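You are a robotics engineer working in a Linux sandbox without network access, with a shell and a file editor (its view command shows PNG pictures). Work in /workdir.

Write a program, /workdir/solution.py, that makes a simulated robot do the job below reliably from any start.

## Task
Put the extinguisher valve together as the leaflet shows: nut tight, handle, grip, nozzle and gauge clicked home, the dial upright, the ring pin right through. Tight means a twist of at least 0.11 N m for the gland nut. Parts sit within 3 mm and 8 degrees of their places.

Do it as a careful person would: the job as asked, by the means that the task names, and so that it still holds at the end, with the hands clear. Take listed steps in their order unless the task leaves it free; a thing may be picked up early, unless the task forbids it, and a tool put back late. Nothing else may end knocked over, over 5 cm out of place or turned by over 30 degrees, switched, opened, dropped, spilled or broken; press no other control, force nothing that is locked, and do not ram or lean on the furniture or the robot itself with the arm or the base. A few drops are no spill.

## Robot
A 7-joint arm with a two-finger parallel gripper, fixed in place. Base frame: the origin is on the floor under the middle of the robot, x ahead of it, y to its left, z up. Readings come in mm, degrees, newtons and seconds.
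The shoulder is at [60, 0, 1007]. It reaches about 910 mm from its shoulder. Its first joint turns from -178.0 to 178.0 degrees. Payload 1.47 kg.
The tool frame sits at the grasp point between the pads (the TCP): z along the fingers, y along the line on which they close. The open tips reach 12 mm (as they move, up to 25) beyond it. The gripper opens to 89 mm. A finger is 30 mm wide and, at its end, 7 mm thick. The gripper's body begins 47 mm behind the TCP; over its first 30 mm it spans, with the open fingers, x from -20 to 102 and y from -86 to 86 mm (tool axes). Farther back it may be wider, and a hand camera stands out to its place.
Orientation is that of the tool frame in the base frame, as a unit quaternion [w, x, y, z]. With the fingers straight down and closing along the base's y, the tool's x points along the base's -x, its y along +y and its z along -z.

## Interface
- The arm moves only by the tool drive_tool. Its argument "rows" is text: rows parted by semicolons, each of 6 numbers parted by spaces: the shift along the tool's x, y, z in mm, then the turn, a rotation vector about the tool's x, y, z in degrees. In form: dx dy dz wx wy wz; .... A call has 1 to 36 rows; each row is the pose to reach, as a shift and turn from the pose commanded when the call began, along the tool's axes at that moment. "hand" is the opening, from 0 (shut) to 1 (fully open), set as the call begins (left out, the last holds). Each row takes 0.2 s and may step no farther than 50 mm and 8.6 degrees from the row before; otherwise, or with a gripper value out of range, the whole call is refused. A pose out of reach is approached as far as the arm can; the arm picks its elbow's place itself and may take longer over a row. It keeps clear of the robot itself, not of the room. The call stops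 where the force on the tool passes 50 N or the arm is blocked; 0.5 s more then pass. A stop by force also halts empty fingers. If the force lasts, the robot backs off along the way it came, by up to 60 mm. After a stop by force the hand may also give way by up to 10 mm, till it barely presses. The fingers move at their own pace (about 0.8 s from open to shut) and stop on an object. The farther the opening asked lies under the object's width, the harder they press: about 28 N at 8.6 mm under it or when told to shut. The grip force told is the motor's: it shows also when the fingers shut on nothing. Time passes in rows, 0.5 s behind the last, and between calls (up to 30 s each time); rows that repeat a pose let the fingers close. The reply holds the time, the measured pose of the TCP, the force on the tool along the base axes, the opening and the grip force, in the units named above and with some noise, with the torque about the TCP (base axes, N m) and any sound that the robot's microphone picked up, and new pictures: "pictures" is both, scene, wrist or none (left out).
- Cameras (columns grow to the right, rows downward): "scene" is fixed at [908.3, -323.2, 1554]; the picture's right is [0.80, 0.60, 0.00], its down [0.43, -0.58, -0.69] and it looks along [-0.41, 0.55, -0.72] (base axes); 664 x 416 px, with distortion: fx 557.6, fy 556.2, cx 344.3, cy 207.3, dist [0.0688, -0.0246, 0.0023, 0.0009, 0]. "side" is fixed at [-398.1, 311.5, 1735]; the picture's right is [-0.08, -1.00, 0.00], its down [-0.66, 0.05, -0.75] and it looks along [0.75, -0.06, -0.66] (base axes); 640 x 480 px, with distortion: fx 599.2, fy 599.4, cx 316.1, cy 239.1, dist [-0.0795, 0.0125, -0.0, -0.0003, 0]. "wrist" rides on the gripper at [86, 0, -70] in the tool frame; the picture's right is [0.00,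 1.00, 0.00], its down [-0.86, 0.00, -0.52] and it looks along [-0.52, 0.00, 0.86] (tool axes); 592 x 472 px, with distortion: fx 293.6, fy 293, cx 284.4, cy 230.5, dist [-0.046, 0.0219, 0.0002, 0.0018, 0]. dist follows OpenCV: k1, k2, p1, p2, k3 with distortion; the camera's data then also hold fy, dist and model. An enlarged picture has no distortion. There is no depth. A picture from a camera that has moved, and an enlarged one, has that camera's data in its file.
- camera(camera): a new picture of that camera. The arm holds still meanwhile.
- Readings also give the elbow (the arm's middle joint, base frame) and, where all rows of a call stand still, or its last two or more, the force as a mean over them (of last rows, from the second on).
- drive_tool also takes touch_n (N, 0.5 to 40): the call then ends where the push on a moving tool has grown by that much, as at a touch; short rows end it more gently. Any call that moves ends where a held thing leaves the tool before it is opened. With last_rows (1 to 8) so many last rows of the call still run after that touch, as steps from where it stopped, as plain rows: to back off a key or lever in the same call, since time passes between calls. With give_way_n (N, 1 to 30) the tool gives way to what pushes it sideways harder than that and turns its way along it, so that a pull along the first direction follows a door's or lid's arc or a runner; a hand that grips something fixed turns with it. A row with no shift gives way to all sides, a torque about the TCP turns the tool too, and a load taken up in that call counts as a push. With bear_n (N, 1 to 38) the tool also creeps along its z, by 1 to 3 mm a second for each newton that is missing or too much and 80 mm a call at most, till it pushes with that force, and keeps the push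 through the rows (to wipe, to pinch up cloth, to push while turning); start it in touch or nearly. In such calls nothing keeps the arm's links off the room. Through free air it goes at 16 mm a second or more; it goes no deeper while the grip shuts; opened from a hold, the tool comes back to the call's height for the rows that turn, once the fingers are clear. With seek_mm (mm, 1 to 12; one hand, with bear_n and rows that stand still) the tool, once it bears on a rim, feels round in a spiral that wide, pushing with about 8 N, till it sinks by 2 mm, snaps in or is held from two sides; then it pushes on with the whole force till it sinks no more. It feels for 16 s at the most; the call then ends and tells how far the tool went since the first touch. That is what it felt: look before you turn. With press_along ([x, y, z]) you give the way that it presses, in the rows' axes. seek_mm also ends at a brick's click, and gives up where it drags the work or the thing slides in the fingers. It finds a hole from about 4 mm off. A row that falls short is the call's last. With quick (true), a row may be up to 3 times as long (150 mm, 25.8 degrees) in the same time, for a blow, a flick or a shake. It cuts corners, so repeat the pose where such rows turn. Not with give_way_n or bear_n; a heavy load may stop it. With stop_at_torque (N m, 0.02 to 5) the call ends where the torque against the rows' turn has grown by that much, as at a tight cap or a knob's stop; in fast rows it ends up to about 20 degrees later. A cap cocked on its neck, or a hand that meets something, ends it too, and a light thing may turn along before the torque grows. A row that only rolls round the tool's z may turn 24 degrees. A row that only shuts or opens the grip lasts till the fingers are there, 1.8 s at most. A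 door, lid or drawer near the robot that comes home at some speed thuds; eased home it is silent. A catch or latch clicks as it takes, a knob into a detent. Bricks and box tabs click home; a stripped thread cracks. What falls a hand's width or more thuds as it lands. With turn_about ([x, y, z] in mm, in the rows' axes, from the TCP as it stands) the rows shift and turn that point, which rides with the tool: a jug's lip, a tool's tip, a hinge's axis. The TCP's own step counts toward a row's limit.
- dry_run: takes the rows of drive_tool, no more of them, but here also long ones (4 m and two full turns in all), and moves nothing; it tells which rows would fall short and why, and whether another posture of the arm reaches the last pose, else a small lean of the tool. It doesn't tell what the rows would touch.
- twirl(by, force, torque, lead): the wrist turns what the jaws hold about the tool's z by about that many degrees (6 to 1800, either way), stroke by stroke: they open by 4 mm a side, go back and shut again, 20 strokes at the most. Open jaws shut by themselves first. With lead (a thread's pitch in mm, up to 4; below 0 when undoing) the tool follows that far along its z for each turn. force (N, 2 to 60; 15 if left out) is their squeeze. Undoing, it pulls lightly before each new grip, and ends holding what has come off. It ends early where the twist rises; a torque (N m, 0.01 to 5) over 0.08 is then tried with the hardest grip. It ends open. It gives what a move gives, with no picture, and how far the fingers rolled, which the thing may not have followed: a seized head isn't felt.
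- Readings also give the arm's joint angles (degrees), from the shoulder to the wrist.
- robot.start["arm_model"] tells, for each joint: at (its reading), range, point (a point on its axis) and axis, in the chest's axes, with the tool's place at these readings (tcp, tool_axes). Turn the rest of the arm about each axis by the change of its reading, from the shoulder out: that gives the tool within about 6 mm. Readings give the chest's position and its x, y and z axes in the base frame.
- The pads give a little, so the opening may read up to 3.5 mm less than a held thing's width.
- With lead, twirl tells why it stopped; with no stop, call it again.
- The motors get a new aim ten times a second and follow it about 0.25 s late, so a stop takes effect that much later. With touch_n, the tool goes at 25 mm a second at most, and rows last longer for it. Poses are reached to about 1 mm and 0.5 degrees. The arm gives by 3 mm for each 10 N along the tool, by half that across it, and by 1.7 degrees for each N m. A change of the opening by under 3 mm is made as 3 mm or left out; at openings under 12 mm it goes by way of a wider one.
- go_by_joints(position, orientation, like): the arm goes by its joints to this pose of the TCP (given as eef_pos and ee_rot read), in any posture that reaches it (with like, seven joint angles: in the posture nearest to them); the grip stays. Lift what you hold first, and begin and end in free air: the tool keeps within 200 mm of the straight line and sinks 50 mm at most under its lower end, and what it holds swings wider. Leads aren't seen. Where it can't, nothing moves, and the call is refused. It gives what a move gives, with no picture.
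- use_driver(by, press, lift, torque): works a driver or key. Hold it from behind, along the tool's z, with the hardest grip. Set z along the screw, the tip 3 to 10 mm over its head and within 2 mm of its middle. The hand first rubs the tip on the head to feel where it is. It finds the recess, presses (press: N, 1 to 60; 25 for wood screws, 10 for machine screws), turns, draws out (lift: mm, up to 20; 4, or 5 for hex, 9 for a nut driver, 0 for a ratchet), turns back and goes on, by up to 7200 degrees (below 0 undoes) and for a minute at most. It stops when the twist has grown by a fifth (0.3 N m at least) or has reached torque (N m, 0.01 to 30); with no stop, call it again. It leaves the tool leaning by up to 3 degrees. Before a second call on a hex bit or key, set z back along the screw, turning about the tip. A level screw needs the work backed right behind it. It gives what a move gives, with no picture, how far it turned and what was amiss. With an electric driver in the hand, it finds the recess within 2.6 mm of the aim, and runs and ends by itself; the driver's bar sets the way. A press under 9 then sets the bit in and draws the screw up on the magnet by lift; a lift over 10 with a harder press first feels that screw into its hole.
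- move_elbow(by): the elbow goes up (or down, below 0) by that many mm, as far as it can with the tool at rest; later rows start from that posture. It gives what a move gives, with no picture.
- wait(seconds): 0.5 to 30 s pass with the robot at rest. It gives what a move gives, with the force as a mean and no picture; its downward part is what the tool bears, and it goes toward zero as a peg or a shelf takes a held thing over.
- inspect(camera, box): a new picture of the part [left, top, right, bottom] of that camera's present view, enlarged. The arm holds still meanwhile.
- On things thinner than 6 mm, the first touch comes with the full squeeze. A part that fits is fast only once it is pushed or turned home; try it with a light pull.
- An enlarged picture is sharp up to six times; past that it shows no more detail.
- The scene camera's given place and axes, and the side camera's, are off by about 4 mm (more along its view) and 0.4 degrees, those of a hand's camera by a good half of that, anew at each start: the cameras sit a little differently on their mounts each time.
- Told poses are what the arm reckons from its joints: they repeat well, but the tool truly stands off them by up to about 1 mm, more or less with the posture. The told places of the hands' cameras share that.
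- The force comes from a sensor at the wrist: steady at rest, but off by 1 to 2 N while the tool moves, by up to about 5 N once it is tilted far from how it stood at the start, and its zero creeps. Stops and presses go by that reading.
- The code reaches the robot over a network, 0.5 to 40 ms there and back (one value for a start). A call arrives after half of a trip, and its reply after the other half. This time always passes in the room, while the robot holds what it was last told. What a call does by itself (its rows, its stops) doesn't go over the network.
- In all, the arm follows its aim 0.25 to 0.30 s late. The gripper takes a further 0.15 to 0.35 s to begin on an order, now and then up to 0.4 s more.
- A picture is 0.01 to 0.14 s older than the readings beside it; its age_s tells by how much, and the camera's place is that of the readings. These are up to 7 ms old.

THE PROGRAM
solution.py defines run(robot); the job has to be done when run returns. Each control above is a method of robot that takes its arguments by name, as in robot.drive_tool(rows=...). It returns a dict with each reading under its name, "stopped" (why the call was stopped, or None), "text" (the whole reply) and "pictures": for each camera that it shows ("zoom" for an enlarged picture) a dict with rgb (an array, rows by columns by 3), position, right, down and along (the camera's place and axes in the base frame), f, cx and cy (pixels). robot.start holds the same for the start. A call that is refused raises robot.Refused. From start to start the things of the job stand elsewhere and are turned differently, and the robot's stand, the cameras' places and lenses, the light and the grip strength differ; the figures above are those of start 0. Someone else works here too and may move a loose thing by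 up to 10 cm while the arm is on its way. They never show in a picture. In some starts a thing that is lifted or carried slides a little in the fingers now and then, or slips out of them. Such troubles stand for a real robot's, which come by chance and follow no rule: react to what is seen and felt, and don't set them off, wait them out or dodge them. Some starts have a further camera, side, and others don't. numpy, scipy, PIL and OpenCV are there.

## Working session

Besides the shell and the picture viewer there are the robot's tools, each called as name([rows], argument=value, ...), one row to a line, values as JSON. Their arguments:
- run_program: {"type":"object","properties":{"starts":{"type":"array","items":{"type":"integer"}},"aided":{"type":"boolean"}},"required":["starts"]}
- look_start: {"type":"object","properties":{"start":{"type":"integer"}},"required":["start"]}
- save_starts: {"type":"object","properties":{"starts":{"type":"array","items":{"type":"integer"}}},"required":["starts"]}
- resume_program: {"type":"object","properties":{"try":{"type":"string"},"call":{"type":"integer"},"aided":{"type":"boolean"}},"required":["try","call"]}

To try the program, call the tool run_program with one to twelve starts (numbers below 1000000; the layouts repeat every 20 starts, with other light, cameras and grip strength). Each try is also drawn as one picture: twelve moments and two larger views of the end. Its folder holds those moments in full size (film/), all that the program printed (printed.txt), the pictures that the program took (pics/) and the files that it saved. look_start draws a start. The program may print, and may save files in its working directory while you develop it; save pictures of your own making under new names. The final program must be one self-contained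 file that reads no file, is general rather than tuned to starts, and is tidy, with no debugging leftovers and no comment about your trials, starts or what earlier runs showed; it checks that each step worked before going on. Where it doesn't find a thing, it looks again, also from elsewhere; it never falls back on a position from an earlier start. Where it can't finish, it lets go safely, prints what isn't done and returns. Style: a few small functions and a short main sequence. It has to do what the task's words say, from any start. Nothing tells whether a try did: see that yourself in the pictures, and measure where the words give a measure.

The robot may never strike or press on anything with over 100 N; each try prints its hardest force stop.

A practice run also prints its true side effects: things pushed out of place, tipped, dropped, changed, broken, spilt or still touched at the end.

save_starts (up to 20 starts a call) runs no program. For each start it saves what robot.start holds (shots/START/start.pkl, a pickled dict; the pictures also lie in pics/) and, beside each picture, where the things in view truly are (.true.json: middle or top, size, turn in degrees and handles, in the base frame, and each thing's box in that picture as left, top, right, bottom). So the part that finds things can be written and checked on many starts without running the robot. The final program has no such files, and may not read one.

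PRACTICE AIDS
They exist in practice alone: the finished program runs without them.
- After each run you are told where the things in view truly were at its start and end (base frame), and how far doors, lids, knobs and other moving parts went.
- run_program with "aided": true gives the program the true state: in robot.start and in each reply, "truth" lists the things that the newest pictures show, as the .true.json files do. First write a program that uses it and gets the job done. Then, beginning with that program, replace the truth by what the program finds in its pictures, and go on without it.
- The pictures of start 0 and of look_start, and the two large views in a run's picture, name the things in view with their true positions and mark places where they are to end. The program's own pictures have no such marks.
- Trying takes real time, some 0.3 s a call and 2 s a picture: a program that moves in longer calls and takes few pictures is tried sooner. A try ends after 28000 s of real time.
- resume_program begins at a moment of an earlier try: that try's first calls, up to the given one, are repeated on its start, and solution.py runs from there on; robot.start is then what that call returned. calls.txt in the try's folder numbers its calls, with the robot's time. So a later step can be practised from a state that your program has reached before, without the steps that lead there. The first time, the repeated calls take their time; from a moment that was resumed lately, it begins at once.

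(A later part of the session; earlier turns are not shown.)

```bash
cd /workdir && cat src/3_vision.py src/4_arm.py
```

```text
# ---------------------------------------------------------------- pictures

BINS = 8
WOOD = np.array([120, 100, 73])


def ramp(x, zero, one):
    return np.clip((x - zero) / (one - zero), 0, 1)


def told_pose(picture):
    return frame(picture["along"], picture["right"], picture["position"])


class View:
    """An undistorted picture with its camera's pose and whatever of the hand may hide things in it."""

    def __init__(self, picture, mount=SAME, screens=(), wood=WOOD):
        self.rgb, self.f, self.centre = picture["rgb"], picture["f"], np.array([picture["cx"], picture["cy"]])
        if "dist" in picture:
            K = np.array([[self.f, 0, self.centre[0]], [0, self.f, self.centre[1]], [0, 0, 1]])
            self.rgb = cv2.undistort(self.rgb, K, np.array(picture["dist"], float))
        self.told = told_pose(picture)
        self.T = self.told @ mount
        self.screens, self.wood = list(screens), wood
        self.size = np.array(self.rgb.shape[1::-1])
        self.cache = {}

    @property
    def eye(self):
        return self.T[:3, 3]

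    @property
    def lens(self):
        return np.array([[self.f, 0, self.centre[0]], [0, self.f, self.centre[1]], [0, 0, 1]]) @ self.T[:3, :3].T

    def project(self, points):
        local = (points - self.eye) @ self.T[:3, :3]
        return self.centre + self.f * local[..., :2] / np.maximum(local[..., 2:], 1), local[..., 2]

    def covers(self, points, margin=3):
        uv = self.project(points)[0]
        return ((uv > margin) & (uv < self.size - 1 - margin)).all(-1)

    def sees(self, points, others=()):
        seen = self.covers(points)
        for shape, T in [*self.screens, *others]:
            seen[seen] = ~shape.hides(apply(inv(T), points[seen]), apply(inv(T), self.eye), -.7)
        return seen

    @cached_property
    def clear(self):
        """Map of the pixels that no screen takes up."""
        columns, rows = self.size // 8
        pixels = grid((np.arange(columns) + .5) * self.size[0] / columns, (np.arange(rows) + .5) * self.size[1] / rows, 1)
        seen = self.sees(self.eye + 900 * pixels @ np.linalg.inv(self.lens).T).reshape(columns, rows).T
        return cv2.resize(np.uint8(seen), (self.size + 1) // 2, interpolation=cv2.INTER_NEAREST)

    def read(self, image, points):
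        """A map's values at the points, and 0 beyond its borders."""
        u, v = np.rint(self.project(points)[0] / 2).astype(int).T
        return image[np.clip(v, 0, image.shape[0] - 1), np.clip(u, 0, image.shape[1] - 1)] * self.covers(points)

    def on_plane(self, uv, z):
        ray = self.T[:3, :3] @ np.r_[(uv - self.centre) / self.f, 1]
        return self.eye + ray * (z - self.eye[2]) / ray[2]

    def smooth(self, sigma, low=(0, 0), high=(None, None)):
        return cv2.GaussianBlur(np.sqrt(self.rgb[low[1]:high[1], low[0]:high[0]] + np.float32(8)), (0, 0), max(1, sigma))

    def sample(self, uv, sigma):
        low = np.maximum(uv.min((0, 1)) - 3 * sigma - 3, 0).astype(int)
        image = self.smooth(sigma, low, (uv.max((0, 1)) + 3 * sigma + 4).astype(int))
        return cv2.remap(image, np.float32(uv - low), None, cv2.INTER_LINEAR, borderMode=cv2.BORDER_REPLICATE)

    def colours(self):
        """How much each pixel looks like each of COLOURS, judged against the bench's wood."""
        r, g, b = np.log((self.smooth(1) ** 2 - 6) / np.float32(self.wood + 2)).transpose(2, 0, 1)
        blue, red, gold = ramp(b - r, .72, .92), ramp(r - g, .25, .55), ramp(g - b, .15, .4)
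        grey = ramp(b - r, .25, .42) * (1 - blue)
        wood = ramp(b - r, .32, .2) * (1 - red) * (1 - gold)
        dark = np.maximum(grey * ramp(g, -.1, -.35), ramp(g, -.7, -1) * (1 - red) * (1 - blue))
        return [blue, red, ramp(g - r, .35, .6) * ramp(g - b, -.3, -.1), gold * (1 - red), dark, grey * ramp(g, -.35, -.1), wood]

    def evidence(self, slack):
        """Maps in per cent at half size: how near an edge of each direction lies, then how near each colour."""
        slack = int(np.clip(round(1.5 ** round(np.log(slack) / np.log(1.5))), 2, 17))
        if slack not in self.cache:
            image = self.smooth(slack / 3)
            gx, gy = (cv2.Sobel(image, -1, *d) * max(1, slack / 3) / 8 for d in ((1, 0), (0, 1)))
            strength = ramp(np.sqrt((gx * gx + gy * gy).sum(2)), .05, .25)
            direction = np.arctan2(2 * (gx * gy).sum(2), (gx * gx - gy * gy).sum(2))
            disc = cv2.getStructuringElement(cv2.MORPH_ELLIPSE, (2 * (slack // 2) + 1,) * 2)
            edges = (strength * ramp(np.cos(direction - 2 * np.pi * k / BINS), .5, .9) for k in range(BINS))
            edges = np.array([cv2.GaussianBlur(cv2.dilate(m, disc), (0, 0), slack / 3)[::2, ::2] for m in edges])
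            colours = [cv2.dilate(m, disc)[::2, ::2] for m in self.colours()]
            self.cache[slack] = np.int8(100 * np.concatenate([edges - .5 * np.roll(edges, BINS // 2, 0), colours]))
        return self.cache[slack]


def visible_edges(shape, T, view, most=2000):
    """Points of the edges that the shape turns to the camera, and the edges' normals in the picture."""
    eye = apply(inv(T), view.eye)
    points, tangents = shape.outline(eye, most)
    front = ~shape.hides(points, eye, .3)
    points, tangents = apply(T, points[front]), tangents[front] @ T[:3, :3].T
    uv, depth = view.project(points)
    along = view.project(points + tangents)[0] - uv
    keep = norm(along) * depth / view.f > .25
    return points[keep], unit(along[keep])[:, ::-1] * [1, -1]


def match_edges(shape, T, view, reach, others):
    """For each visible edge point: its place, its plane's normal, the way to the picture's edge, that edge's strength."""
    points, normals = visible_edges(shape, T, view)
    seen = view.sees(points, others)
    points, normals = points[seen], normals[seen]
    if not len(points):
        return points, points, np.zeros(0), np.zeros(0)
    uv, depth = view.project(points)
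    scale = view.f / np.median(depth)
    step = max(reach * scale, 2.5) / 8
    line = uv[:, None] + step * np.arange(-10, 11)[:, None] * normals[:, None]
    aside = max(1.5, .35 * scale) * normals[:, None, ::-1] * [1, -1]
    profile = view.sample(np.vstack([line - aside, line, line + aside]), .7 * step).reshape(3, -1, 21, 3).mean(0)
    slope = norm(profile[:, 2:] - profile[:, :-2]) * max(1, .7 * step) / (2 * step)
    before, here, after = slope[:, :-2], slope[:, 1:-1], slope[:, 2:]
    peaks = (here > before) & (here >= after)
    best = (peaks * np.sqrt(here) * np.exp(-.7 * (np.arange(-8, 9) / 8) ** 2)).argmax(1)
    a, b, c, found = (v[np.arange(len(best)), best] for v in (before, here, after, peaks))
    offset = step * (best - 8 + np.clip(.5 * (a - c) / np.minimum(a - 2 * b + c, -1e-6), -.5, .5))
    planes = np.column_stack([normals, -(normals * (uv - view.centre)).sum(1) / view.f]) @ view.T[:3, :3].T
    return points, planes, offset * depth / view.f, found * ramp(b, .04, .24)


def motion_rows(points, planes, F):
    """How the points move along the plane normals under small shifts and turns of frame F."""
    n = planes @ F[:3, :3]
    return np.hstack([n, np.radians(np.cross(apply(inv(F), points), n))])


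def fit(shape, T, views, play, others=(), axes=None, reaches=(2.5, 1.7, 1.2, .8, .5, .5), mount_play=None, tolerance=.4):
    """Refine a pose by its edges; `play` is its uncertainty along and about `axes` (else the base's, at its middle).

    Each of several views may be a little off by itself. With `mount_play` their common camera mount is refined too.
    Returns the pose and the share of edges found.
    """
    F = shift(apply(T, shape.middle)) if axes is None else axes
    plays = np.r_[play, mount_play or [0] * 6, [.7 * (len(views) > 1)] * 2 * len(views)]
    prior = np.diag(.5 / np.maximum(plays, 1e-3)) ** 2
    start, moved, x = T, [copy(v) for v in views], np.zeros(len(plays))
    for reach in reaches:
        matches = [match_edges(shape, T, v, reach, others) for v in moved]
        cameras = [-motion_rows(*m[:2], v.T) for m, v in zip(matches, moved)]
        J = np.hstack([np.vstack([motion_rows(*m[:2], F) for m in matches]), np.vstack(cameras),
                       block_diag(*(rows[:, :2] for rows in cameras))])
        offset, strength = (np.concatenate([m[i] for m in matches]) for i in (2, 3))
        share = np.concatenate([np.full(len(m[2]), 16 / max(len(m[2]), 40)) for m in matches])
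        step = np.zeros(len(x))
        for _ in range(6):
            weight = share * strength / (1 + ((offset - J @ step) / (reach / 3)) ** 2)
            step = np.linalg.solve(J.T * weight @ J + prior, J.T @ (weight * offset) - prior @ x)
        x += step
        T = F @ nudge(x[:6]) @ inv(F) @ start
        for view, given, own in zip(moved, views, x[12:].reshape(-1, 2)):
            view.T = given.T @ nudge(x[6:12]) @ shift([*own, 0])
    for view in views if mount_play else ():
        view.T = view.T @ nudge(x[6:12])
    return T, (strength * (np.abs(offset - J @ step) < tolerance)).sum() / max(len(offset), 20)


def edge_marks(shape, T, view):
    """Edge points of a placed shape, and the evidence map in which each should score."""
    points, normals = visible_edges(shape, T, view, 150)
    return points, np.round(np.arctan2(normals[:, 1], normals[:, 0]) * BINS / np.pi).astype(int) % BINS


def colour_marks(shape, T, view):
    """Painted points of a placed shape and their maps. Bright metal mirrors the bench except near its top."""
    points, bright = apply(T, shape.painted), shape.colours == COLOURS.index("bright")
    mirroring = bright & (points[:, 2] < points[bright, 2].max(initial=-np.inf) - 4)
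    front = ~shape.hides(shape.painted, apply(inv(T), view.eye), .6) & ~mirroring
    return points[front], BINS + shape.colours[front]


def support(marks, shape, T, spots, views, slack):
    """How well the views bear out the marks of the shape at pose T, shifted to each of some close-lying spots."""
    middle, total, weight = spots.mean(0), np.zeros(len(spots)), np.zeros(len(spots))
    for view in views:
        points, kinds = marks(shape, shift(middle) @ T, view)
        if len(points):
            maps = view.evidence(slack * view.f / norm(middle + T[:3, 3] - view.eye))
            rays, moves = (np.float32(view.lens @ p.T) for p in (points - view.eye, spots - middle))
            u, v, w = rays[:, None] + moves[..., None]
            u, v = u / (2 * w), v / (2 * w)
            inside = cv2.remap(view.clear, u, v, cv2.INTER_NEAREST)
            values = cv2.remap(maps.reshape(-1, maps.shape[2]), u, v + np.float32(kinds * maps.shape[1]), cv2.INTER_NEAREST)
            total += (values * inside).mean(1) / 100
            weight += inside.mean(1)
    return total / np.maximum(weight + .03, .8)


def matched(shape, T, views, play, others=(), axes=None, slack=2.4):
    """A pose fitted to the views, and how well its edges and colours then agree with them."""
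    T, edges = fit(shape, T, views, play, others, axes, tolerance=slack / 4)
    colours = support(colour_marks, shape, pose(T[:3, :3]), T[None, :3, 3], views, slack / 2)[0]
    return T, .65 * edges + .35 * colours * ramp(edges, .1, .4)


def best_match(shape, starts, views, play, others=(), axes=None):
    """The best match from several starting poses. That from the first stands unless another is clearly better."""
    matches = [matched(shape, T, views, play, others, axes) for T in starts]
    return max(matches, key=lambda match: match[1] + .06 * (match is matches[0]))


def scores(shape, T, spots, views, slack):
    """Edges and colours together; the edges are tried only where the colours fit."""
    marks = support(colour_marks, shape, T, spots, views, slack) / 3
    likely = marks > .15
    if likely.any():
        marks[likely] += support(edge_marks, shape, T, spots[likely], views, slack) * 2 / 3
    return marks


def search(shape, poses, spots, views, slack, count=6):
    """The best few distinct placements among the poses shifted to the spots, as (score, pose)."""
    if not len(spots):
        return []
    found = []
    tiles = np.unique(np.floor((spots[:, :2] - spots[:, :2].min(0)) / 80), axis=0, return_inverse=True)[1].ravel()
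    for near in (spots[tiles == tile] for tile in range(tiles.max() + 1)):
        middle = near.mean(0) + 15 * Z
        facing = sorted(views, key=lambda v: angle(middle - v.eye, v.T[:3, 2]) + 40 * (1 - v.read(v.clear, near + 15 * Z).mean()))
        for T in poses:
            marks = scores(shape, T, near, facing[:3 + int(shape.radius > 200)], slack)
            found += [(marks[i], shift(near[i]) @ T) for i in np.argsort(-marks)[:6] if marks[i] > .3]
    best = []
    for mark, T in sorted(found, key=lambda f: -f[0]):
        if all(norm(apply(T, shape.middle) - apply(U, shape.middle)) > 15 for _, U in best):
            best.append((mark, T))
            if len(best) == count:
                break
    return best


# ---------------------------------------------------------------- the arm

class Chain:
    """The arm's kinematics, for many postures at once."""

    def __init__(self, start):
        model, chest = start["arm_model"], pose(np.array(start["chest axes"]).T, start["chest position"])
        self.zero, (self.low, self.high) = np.array(model["at"]), np.array(model["range"]).T
        self.points, self.axes = apply(chest, model["point"]), unit(model["axis"]) @ chest[:3, :3].T
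        self.tool = chest @ pose(np.array(model["tool_axes"]).T, model["tcp"])
        self.shoulder = self.points[0]

    def forward(self, q):
        """Tool poses, and a point and the direction of each joint's axis."""
        T, (points, axes) = np.tile(SAME, (len(q), 1, 1)), np.zeros((2, len(q), 7, 3))
        turns = Rotation.from_rotvec(((q - self.zero)[..., None] * self.axes).reshape(-1, 3), degrees=True)
        for i, R in enumerate(turns.as_matrix().reshape(-1, 7, 3, 3).swapaxes(0, 1)):
            axes[:, i], points[:, i] = T[:, :3, :3] @ self.axes[i], T[:, :3, :3] @ self.points[i] + T[:, :3, 3]
            T[:, :3, :3] = T[:, :3, :3] @ R
            T[:, :3, 3] = points[:, i] - T[:, :3, :3] @ self.points[i]
        return T @ self.tool, points, axes

    def solve(self, goals, q, rounds=30, wrap=False):
        """Postures near q that reach the goals, and whether each does."""
        goals, q = np.array(goals), np.array(np.broadcast_to(q, (len(goals), 7)), float)
        for _ in range(rounds):
            T, points, axes = self.forward(q)
            off = Rotation.from_matrix(goals[:, :3, :3] @ T[:, :3, :3].swapaxes(1, 2)).as_rotvec()
            error = np.hstack([(goals[:, :3, 3] - T[:, :3, 3]) / 300, off])
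            J = np.concatenate([np.cross(axes, T[:, None, :3, 3] - points) / 300, axes], 2)
            step = np.degrees(J @ np.linalg.solve(J.swapaxes(1, 2) @ J + 1e-3 * np.eye(6), error[..., None]))[..., 0]
            q += step * np.minimum(1, 25 / (np.abs(step).max(1, keepdims=True) + 1e-9))
            if wrap:
                q[:, 6] = (q[:, 6] + 180) % 360 - 180
            q = np.clip(q, self.low, self.high)
        return q, np.abs(error).max(1) < 2e-3

    def strain(self, q, table):
        """Cost of postures: infinite at the joints' ends, with a flipped wrist, a low arm or close to the robot's column."""
        T, points, _ = self.forward(q)
        room = np.minimum(q - self.low, self.high - q).min(1)
        hand = [T[:, :3, 3], points[:, 4], T[:, :3, :3] @ CAMERA[:3, 3] + T[:, :3, 3], T[:, :3, 3] - 260 * T[:, :3, 2]]
        column = np.min([norm((p - self.shoulder)[:, :2]) for p in hand], 0)
        cost = (q[:, 2] / 70) ** 2 + (q[:, 4] / 120) ** 2 + 2 * ramp(room, 35, 12) + 2 * ramp(q[:, 3], 65, 35)
        cost += 2.5 * ramp(q[:, 5], 25, 3) + 4 * ramp(np.abs(q[:, 0]), 100, 135)
        high = (points[:, 3, 2] > self.shoulder[2]) & (points[:, 4:, 2].min(1) > table + 85)
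        good = high & (room > 12) & (q[:, 3] > 35) & (q[:, 3] < 166) & (q[:, 5] > 3) & (column > 165)
        return np.where(good, cost + 2 * ramp(column, 240, 165), np.inf)

    def postures(self, goals, table):
        """The easiest posture for each goal, and its strain."""
        goals = np.array(goals)
        wrist = goals[:, :3, 3] - 250 * goals[:, :3, 2] - self.shoulder
        seeds = np.array([(0, 15, 0, 100, 0, 60, 0), (0, 15, 0, 100, 70, 50, -90), (0, 15, 0, 100, -70, 50, 90)], float)
        seeds = seeds[:, None].repeat(len(goals), 1)
        seeds[..., 0] = np.degrees(np.arctan2(wrist[:, 1], wrist[:, 0]))
        q, reached = self.solve(np.tile(goals, (len(seeds), 1, 1)), seeds.reshape(-1, 7), wrap=True)
        strain = np.where(reached, self.strain(q, table), np.inf).reshape(len(seeds), -1)
        best = strain.argmin(0), np.arange(len(goals))
        return q.reshape(seeds.shape)[best], strain[best]


class Arm:
    """The robot's controls in terms of base-frame poses."""

    def __init__(self, robot):
        self.robot, self.reading, self.chain = robot, robot.start, Chain(robot.start)
        self.aim, self.mount, self.wood, self.clicked = self.T, SAME, WOOD, False

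    @property
    def T(self):
        return pose(Rotation.from_quat(np.roll(self.reading["ee_rot"], -1)).as_matrix(), self.reading["eef_pos"])

    @property
    def q(self):
        return np.array(self.reading["joint angles"])

    @property
    def opening(self):
        return self.reading["gripper_width"]

    @property
    def force(self):
        return np.array(self.reading.get("mean force", self.reading["force"]))

    def call(self, control, **arguments):
        try:
            reply = getattr(self.robot, control)(**arguments)
        except self.robot.Refused as refusal:
            raise Refusal(f"{control} was refused: {refusal}") from None
        heard = str(reply.get("heard"))
        self.clicked = (self.clicked or "snap" in heard) and "pop" not in heard
        if "gripper_width" in reply:
            self.reading = reply
        return reply

    def line(self, T, step=40., rest=0, opening=None, **options):
        """Go straight to T in rows of at most `step`, then stand for `rest` rows. True if nothing stopped it."""
        way = twist(inv(self.aim) @ T)
        count = max(1, int(np.ceil(max(norm(way[:3]) / step, norm(way[3:]) / min(8, step)))))
        if count + rest > 36:
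            halfway = self.aim @ nudge(way / 2)
            return self.line(halfway, step, 0, opening, **options) and self.line(T, step, rest, **options)
        rows = ";".join(" ".join(f"{v:.3f}" for v in way * min(1, (i + 1) / count)) for i in range(count + rest))
        if opening is not None:
            options["hand"] = float(np.clip(opening / FULL_OPENING, 0, 1))
        stopped = self.call("drive_tool", rows=rows, **options)["stopped"]
        self.aim = self.T if stopped else T
        return not stopped

    def home_in(self, T):
        """Go straight to T and take out half of what the arm then lacks of it; the rest is scatter."""
        self.line(T, 15, 1)
        lack = twist(inv(self.T) @ T)
        if np.abs(lack).max() > .5:
            self.line(self.aim @ nudge(lack / 2), 15, 1)

    def advance(self, way, length, **guard):
        """Go so far along a direction from where the arm aims. Returns how much of it was left."""
        start = self.T[:3, 3]
        self.line(shift(length * way) @ self.aim, 3 if guard else 15, 1, **guard)
        return length - (self.T[:3, 3] - start) @ way

    def lower(self, length):
        """Go down to a light touch, twice over because the sensor's noise can feign one. Returns the length left."""
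        return self.advance(-Z, self.advance(-Z, length, touch_n=2.5), touch_n=2.5)

    def seek(self, way):
        """Bear lightly along a direction and feel round for an opening."""
        along = (way @ self.T[:3, :3]).tolist()
        if not self.call("drive_tool", rows=";".join(["0 0 0 0 0 0"] * 3), bear_n=8, seek_mm=4, press_along=along)["stopped"]:
            self.aim = self.T
            self.advance(way, 4, touch_n=1)
        self.aim = self.T

    def probe(self, way):
        """Touch at a few spots close round the present one, and end before the one that lies deepest."""
        touches = [self.T]
        for aside in 1.2 * around(way, 5):
            self.line(shift(aside - 2.5 * way) @ touches[0], 15, 1)
            self.advance(way, 6, touch_n=2)
            touches.append(self.T)
        self.line(shift(-2.5 * way) @ max(touches, key=lambda T: T[:3, 3] @ way), 15, 1)

    def press(self, way, length, most, idle):
        """Push on in steps up to a click, a length or a force over `idle`, giving way to side loads. Returns the force."""
        start = self.T[:3, 3]
        for _ in range(25):
            load, gone = self.force - idle, self.T[:3, 3] - start
            if self.clicked or -load @ way > most or gone @ way > length:
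                break
            aside = .2 * load - .7 * gone
            if not self.line(shift(2.5 * way + aside - aside @ way * way) @ self.aim, rest=2):
                break
        self.line(self.T)
        return -load @ way

    def fingers(self, opening):
        self.line(self.aim, opening=opening)

    def glide(self, T, **guard):
        if not self.line(T, 30, **guard) or norm(self.T[:3, 3] - T[:3, 3]) > 5:
            self.aim = self.T
            raise Trouble("the hand was held up on its way")

    def swing(self, way, q):
        """Go by the joints to the last pose of a way, in posture q; if that is refused, follow the way in straight moves."""
        position, orientation = way[-1][:3, 3], np.roll(Rotation.from_matrix(way[-1][:3, :3]).as_quat(), 1)
        try:
            self.call("go_by_joints", position=position.tolist(), orientation=orientation.tolist(), like=q.tolist())
            self.aim = self.T
        except Refusal:
            for T in way[2::3]:
                self.glide(T, touch_n=10)

    def picture(self, point, radius):
        """An enlarged picture of the wrist camera that takes in a ball about the point."""
        lens, local = self.robot.start["pictures"]["wrist"], apply(inv(self.T @ CAMERA @ self.mount), point)
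        size = np.array(lens["rgb"].shape[1::-1])
        half = size * np.clip(lens["f"] * radius / max(local[2], 1) / size[1], 1 / 12, .49)
        middle = np.clip([lens["cx"], lens["cy"]] + lens["f"] * local[:2] / max(local[2], 1), half, size - half)
        reply = self.call("inspect", camera="wrist", box=[int(v) for v in np.r_[middle - half, middle + half]])
        return View(reply["pictures"]["zoom"], self.mount, [(hand_shape(round(self.opening)), self.T)], self.wood)
```

```bash
cd /workdir && cat src/5_parts.py src/6_cell.py
```

```text
# ---------------------------------------------------------------- the parts

@dataclass(eq=False)
class Holds:
    """Holds on a part that share the direction of the hand."""
    grasp: np.ndarray       # the tool's pose in the part's frame
    shifts: np.ndarray      # from there to each hold, along the tool's axes
    costs: np.ndarray
    width: float
    seats: bool             # firm enough to put the part home with

    def fitted(self, shape):
        """Those of the holds in which nothing but the pads touches the part."""
        hand = hand_shape(self.width + 1.5)
        free = clearances(hand, self.grasp, self.shifts @ self.grasp[:3, :3].T, [(shape, SAME)], 1) > 0
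        return replace(self, shifts=self.shifts[free], costs=self.costs[free])


def pinches(patch, close, ahead, width, leans, least, seats=True, cost=0.):
    """Holds whose pads cover at least that share of a patch of the part's middle plane.

    To seat a part, the covered piece should be centred on the line of push, which runs through the patch's middle.
    """
    groups = []
    for lean, side in product(leans, (1, -1)):
        z = apply(turn(close, lean), ahead)
        F = frame(z, side * np.cross(close, z), np.mean(patch, 0))
        x, _, depth = apply(inv(F), patch).T
        dx, dz = grid(range(-20, 21, 2), np.arange(depth.min() + 1, depth.max() + 6, 1.5)).T[:2, :, None]
        cover = ramp(15 - np.abs(x - dx), .5, 4) * ramp(dz - depth, 0, 4) * (dz - depth < 28)
        centres = cover @ patch / (cover.sum(1, keepdims=True) + 1e-6)
        off_centre = ((apply(inv(F), centres)[:, 0] - dx[:, 0]) / 20) ** 2 + seats * ((centres - np.mean(patch, 0))[:, 0] / 5) ** 2
        costs, firm = cost + 3 * (1 - cover.mean(1)) + (lean / 45) ** 2 + off_centre, cover.mean(1) >= least
        groups.append(Holds(F @ shift(-tip_reach(width) * Z), (dx * X + dz * Z)[firm], costs[firm], width, seats))
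    return [group for group in groups if len(group.costs)]


def axis_patch(low, high):
    return np.outer(np.linspace(low, high, 12), Z)


@dataclass(eq=False)
class Part:
    name: str
    shape: Shape
    rests: list             # the ways in which it can lie, handiest first
    symmetries: list
    holds: list = ()
    seat: np.ndarray = None     # where the hand brings it, in the valve's frame
    way: np.ndarray = None      # the direction in which it goes there
    lead: float = 0.            # the length of that way
    touch: float = 8.           # the force at which it counts as caught on that way
    entered: float = 3.     # how much of the way may then be left if it is rightly in
    sunk: float = None      # its height when it stands in the holder
    settles: float = 0.     # how far it goes on from there
    clicks: bool = False
    stopovers: list = None      # the ways in which to set it down, if not its rests
    headings: int = 0       # in how many directions to try it when looking for it
    wobble: float = .5      # how far it may swing towards a pad
    pose: np.ndarray = None
    rest: int = 0
    plan: object = None
    seating: object = None      # the last plan that led to its seat
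    placed: bool = False        # it is at its seat, if not yet home
    pushes: int = 0         # how often it was pushed or turned there since
    secured: bool = False       # it has clicked, is tight or was felt to be all the way in
    home: bool = False
    guesses: tuple = ()

    def __post_init__(self):
        self.stopovers, self.headings = self.stopovers or self.rests, self.headings or max(16, int(self.shape.radius))
        self.rests = [shift(-self.landmark(R)[1] * [1, 1, 0] - bottom(self.shape, R) * Z) @ R for R in self.rests]
        self.holds = [group for group in (group.fitted(self.shape) for group in self.holds) if len(group.costs)]

    def landmark(self, T):
        """The main colour, and a point of it that lies high up and near the middle."""
        main = np.bincount(self.shape.colours).argmax()
        points = apply(T, self.shape.painted[self.shape.colours == main])
        merit = points[:, 2] - .2 * norm((points - points.mean(0))[:, :2])
        return COLOURS[main], points[np.argmax(merit.round(2))]

    def placements(self, rest, count):
        """A rest at so many turns about the upright, unless they are all alike."""
        return [rest] if len(self.symmetries) > 2 and abs(rest[2, 2]) > .99 else [S @ rest for S in spins(360 / count)]


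BONNET = Part("bonnet", bonnet_shape(), [SAME], spins(90))


def make_parts():
    """The parts in the leaflet's order."""
    round_, steep, flat = spins(15), (0, 15, 30, 38, 45, 52, 60), (60, 70, 80, 90, 105, 120, 135, 150)
    both = sorted({k * a for a in steep for k in (1, -1)})
    tip, sides = partial(turn, Y), [turn(X, 90), turn(X, -90)]
    front, ring = pose(np.column_stack([X, Z, -Y])), 59.5 * Z
    spring = Part("spring", spring_shape(), [SAME, tip(90)], round_ + [shift(24 * Z) @ tip(180) @ S for S in round_],
                  pinches(axis_patch(13, 23.5), Y, -Z, 14, steep, .25)
                  + pinches(axis_patch(4, 20), Y, -Z, 14, (80, 90), .3, False)
                  + pinches(2.5 * around(Z, 6) + 12 * Z, Z, X, 24, (0,), .6, False, 2),
                  shift(94.5 * Z), -Z, 16, 3, sunk=17.8, settles=30.5)
    stem = Part("stem", stem_shape(), [SAME, tip(98)], round_,
                pinches(axis_patch(27, 42), Y, -Z, 8, steep, .15)
                + pinches(axis_patch(10, 16), Y, -Z, 15.8, (80, 90, 100), .5, False),
                shift(79 * Z), -Z, 28, 4, sunk=8.8)
    nut = Part("gland nut", nut_shape(), [SAME, tip(90), tip(180)], round_,
               pinches(axis_patch(3, 15.5), Y, -Z, 27, steep, .4) + pinches(axis_patch(.5, 15.5), Y, -Z, 27, flat, .15, False),
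               shift(94.2 * Z), -Z, 36, 4, settles=5, stopovers=[SAME, tip(90)])
    lying = [SAME, *sides, tip(211), tip(180), tip(90)]
    handle = Part("handle", handle_shape(), lying + [tip(-5.7) @ S for S in sides], [SAME],
                  pinches([(x, 0, z) for x in (-6, 2, 10) for z in range(28, 51, 4)], Y, -Z, 37.6, both, .6)
                  + pinches([(x, 0, z) for x in (-6, 2, 10) for z in range(4, 51, 8)], Y, -X, 37.6, both, .25, False, 2)
                  + [g for k in (1, -1) for g in pinches(grid(range(-56, -35, 4), (0, 3 * k, 6 * k), 5), Z, -k * Y, 9.3,
                                                         (-40, -20, 0, 20, 40), .6, False, 2)]
                  + [g for k in (1, -1) for z, leans in ((24, (35, 42, 48, 54, 70, 90)), (3, (110, 125, 135, 145)))
                     for g in pinches(axis_patch(z, z + 21) + (2, 17.3 * k, 0), X, -Z, 45.7, -k * np.array(leans), .4, False)],
                  shift(77 * Z), -Z, 54, 6, 5, clicks=True, stopovers=lying)
    grip = Part("grip", grip_shape(), [SAME, tip(185.8), *sides], [SAME],
                pinches([(x, 0, z) for x in range(-32, -7, 2) for z in (11.5, 13.5, 15.5)], Y, -Z, 27.8, both, .2)
                + pinches([(x, 0, z) for x in range(-8, 8, 4) for z in (4, 8, 12)], Y, -X, 27.8, both, .3, False, 2)
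                + [g for k in (1, -1) for g in pinches(grid(range(-38, -13, 4), (7 * k, 11 * k), 8), Z, -k * Y, 15.8,
                                                       (-30, 0, 30), .4, False, 2)],
                shift([20, 0, 124]), -Z, 16, 6, 4.5, clicks=True, stopovers=[SAME, turn(X, 42), turn(X, -42), tip(-65), *sides, tip(185.8)])
    pin = Part("ring pin", pin_shape(), [turn(X, 90)], spins(180),
               pinches(ring + 12.8 * around(Y, 20), Y, -Z, 4, both, .4)
               + [g for k in (1, -1) for g in pinches([ring + 2 * k * Y], X, k * Y, 28.6, (-15, 0, 15), .9, cost=2)]
               + [g for k in (1, -1) for g in pinches([ring], X, k * Y, 28.6, (0,), .2, False, 2)],
               shift([-11.9, 26, 119]) @ front, Y, 51, 6, sunk=4.2, headings=90)
    gauge = Part("gauge", gauge_shape(), [SAME, *(tip(a) @ S for a in (90, 41) for S in spins(90)), tip(180)], [SAME],
                 [g for S in round_ for g in pinches(axis_patch(12, 23), S[:3, 1], -Z, 30, steep, .55)]
                 + [g for S in spins(30) for g in pinches(axis_patch(10.5, 23), S[:3, 1], -Z, 30, flat[3:], .2, False)]
                 + [g for d in around(Z, 12) for g in pinches(np.outer(range(6, 14), d) + 17 * Z, Z, -d, 16, (0,), .5, False, 2)],
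                 shift([0, -19.2, 60]) @ front, Y, 17, 6, 4.5, sunk=8.8, clicks=True,
                 stopovers=[SAME, *(tip(90) @ S for S in spins(90))])
    nozzle = Part("nozzle", nozzle_shape(), [tip(85.7), tip(180), SAME], round_,
                  pinches(axis_patch(32, 41), Y, -Z, 19.4, (45, 60, 70, 80, 86, 95), .4)
                  + pinches(axis_patch(51, 55), Y, -Z, 23, steep[2:] + flat[1:4], .8, False)
                  + pinches(axis_patch(10, 19), Y, Z, 16, steep[2:] + flat[1:4], .3, False)
                  + pinches(2.5 * around(Z, 6) + 27.6 * Z, Z, X, 55.2, (0,), .6, False, 2),
                  shift([21, 0, 60]) @ tip(90), -X, 17, 3, 6.8, sunk=8.8, clicks=True, wobble=3,
                  stopovers=[tip(85.7), tip(180)])
    return [spring, stem, nut, handle, grip, pin, gauge, nozzle]
# ---------------------------------------------------------------- moving among the things

BENCH_HEIGHT = 750.


def between(T, U, count):
    way = twist(inv(T) @ U)
    return [T @ nudge(way * k / count) for k in range(1, count + 1)]


class Cell(Arm):
    """The arm together with what is known of the bench around it."""

    def __init__(self, robot):
        self.valve = shift(BENCH_HEIGHT * Z)
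        self.fixtures, self.strangers, self.outline, self.parts = [], [], None, make_parts()
        self.held, self.in_hand = None, SAME
        super().__init__(robot)

    def call(self, control, **arguments):
        reply = super().call(control, **arguments)
        if self.held and (self.opening < 1.5 or "left the tool" in str(reply.get("stopped"))):
            part, self.held, self.aim = self.held, None, self.T
            part.pose = None
            raise Trouble(f"the {part.name} slipped out of the fingers")
        return reply

    @property
    def carried(self):
        return self.T @ self.in_hand

    @property
    def table(self):
        return self.valve[2, 3]

    def way(self, part):
        return self.valve[:3, :3] @ part.way

    def from_edge(self, points):
        """How far inside the bench's outline the points lie."""
        return -(points[..., :2] @ self.outline[:, :2].T + self.outline[:, 2]).max(-1)

    def things(self, *without):
        placed = [(p.shape, p.pose) for p in self.parts if p.pose is not None and p not in (self.held, *without)]
        return self.fixtures + self.strangers + placed

    def screened(self, views):
        """The views, with the valve marked as hiding what lies behind it."""
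        for view in views:
            view.screens += [(UPRIGHT, self.valve)] + [(p.shape, p.pose) for p in self.parts if p.home]
        return views

    def moving(self, T):
        return [(hand_shape(round(self.opening)), T)] + ([(self.held.shape, T @ self.in_hand)] if self.held else [])

    def lowest(self, T):
        return min(bottom(*thing) for thing in self.moving(T)) - self.table

    def gap(self, T, within):
        return min(clearance(*thing, self.things(), within) for thing in self.moving(T))

    def raised(self, T, q, height):
        """A pose and posture above T at the given height, drawn in or pushed out as far as the reach needs."""
        rise, inward = height - self.lowest(T), unit((self.chain.shoulder - T[:3, 3]) * [1, 1, 0])
        if rise <= 0:
            return T, q
        goals = [shift(rise * Z + pull * inward) @ T for pull in (0, 30, -40, 70, -80, 120, 190)]
        postures, reached = self.chain.solve(goals, q)
        least = self.gap(T, 8) - 1.5
        for i in np.argsort(np.isinf(self.chain.strain(postures, self.table)), kind="stable"):
            if reached[i] and all(self.gap(U, 8) > least for U in between(T, goals[i], 8)):
                return goals[i], postures[i]
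        return None

    def travel(self, T, q, **guard):
        """Go up, over by the joints and down to pose T in posture q, as low as is safe."""
        self.aim = self.T
        for height in (105, 150, 200, 260, 340):
            start, end = self.raised(self.aim, self.q, height), self.raised(T, q, height)
            if not (start and end):
                continue
            postures = np.linspace(start[1], end[1], 37)
            poses = self.chain.forward(postures)[0]
            least = min(self.gap(start[0], 30) - 8, self.gap(end[0], 30) - 8)
            if all(self.lowest(U) > 85 and self.gap(U, 30) > max(least, 3) for U in poses):
                break
        else:
            raise Trouble("no free way was found")
        if start[0] is not self.aim:
            self.glide(start[0])
        poses[-1], hop = end[0], 36 // int(np.clip(np.ceil(np.abs(start[1] - end[1])[:6].max() / 70), 1, 4))
        for k in range(hop, 37, hop):
            self.swing(poses[k - hop + 1:k + 1], postures[k])
        if end[0] is not T:
            self.glide(T, **guard)

    def look(self, point, radius, side=0, elevation=55, distance=200, roll=None, subject=None):
        """A picture of the point from about `side` degrees off the direction in which the robot stands."""
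        toward = self.chain.shoulder - point
        azimuth = np.degrees(np.arctan2(toward[1], toward[0])) + side
        changes = np.array(list(product((0, -25, 25, -50, 50), (0, -14, 14, 28), range(0, 360, 45))))
        ways = [heading(azimuth + a, min(elevation + e, 88)) for a, e, _ in changes]
        goals = [frame(-way, np.cross(Z, way), point + distance * way) @ turn(Z, spin) @ inv(CAMERA @ self.mount)
                 for way, spin in zip(ways, changes[:, 2])]
        postures, strain = self.chain.postures(goals, self.table)
        cost = strain + (changes[:, 0] / 25) ** 2 + (changes[:, 1] / 18) ** 2 + norm(postures - self.q) / 150
        if roll is not None:
            cost += 6 * (1 - np.cos(np.radians(changes[:, 2] - roll)))
        for shape, U in self.things(subject) if subject else ():
            cost += 4 * shape.hides(apply(inv(U), point + distance * np.array(ways)), apply(inv(U), point), -4)
        for i in np.argsort(cost)[:np.isfinite(cost).sum()]:
            if self.lowest(goals[i]) > 50 and self.gap(goals[i], 25) >= 25:
                with suppress(Trouble):
                    self.travel(goals[i], postures[i])
                    if self.opening < 80 and clearance(hand_shape(FULL_OPENING), self.T, self.things()) > 8:
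                        self.fingers(FULL_OPENING)
                    return self.picture(point, radius)
        if distance > 450:
            raise Trouble("no place to look from was found")
        return self.look(point, radius, side, elevation, distance + 70, roll, subject)
```

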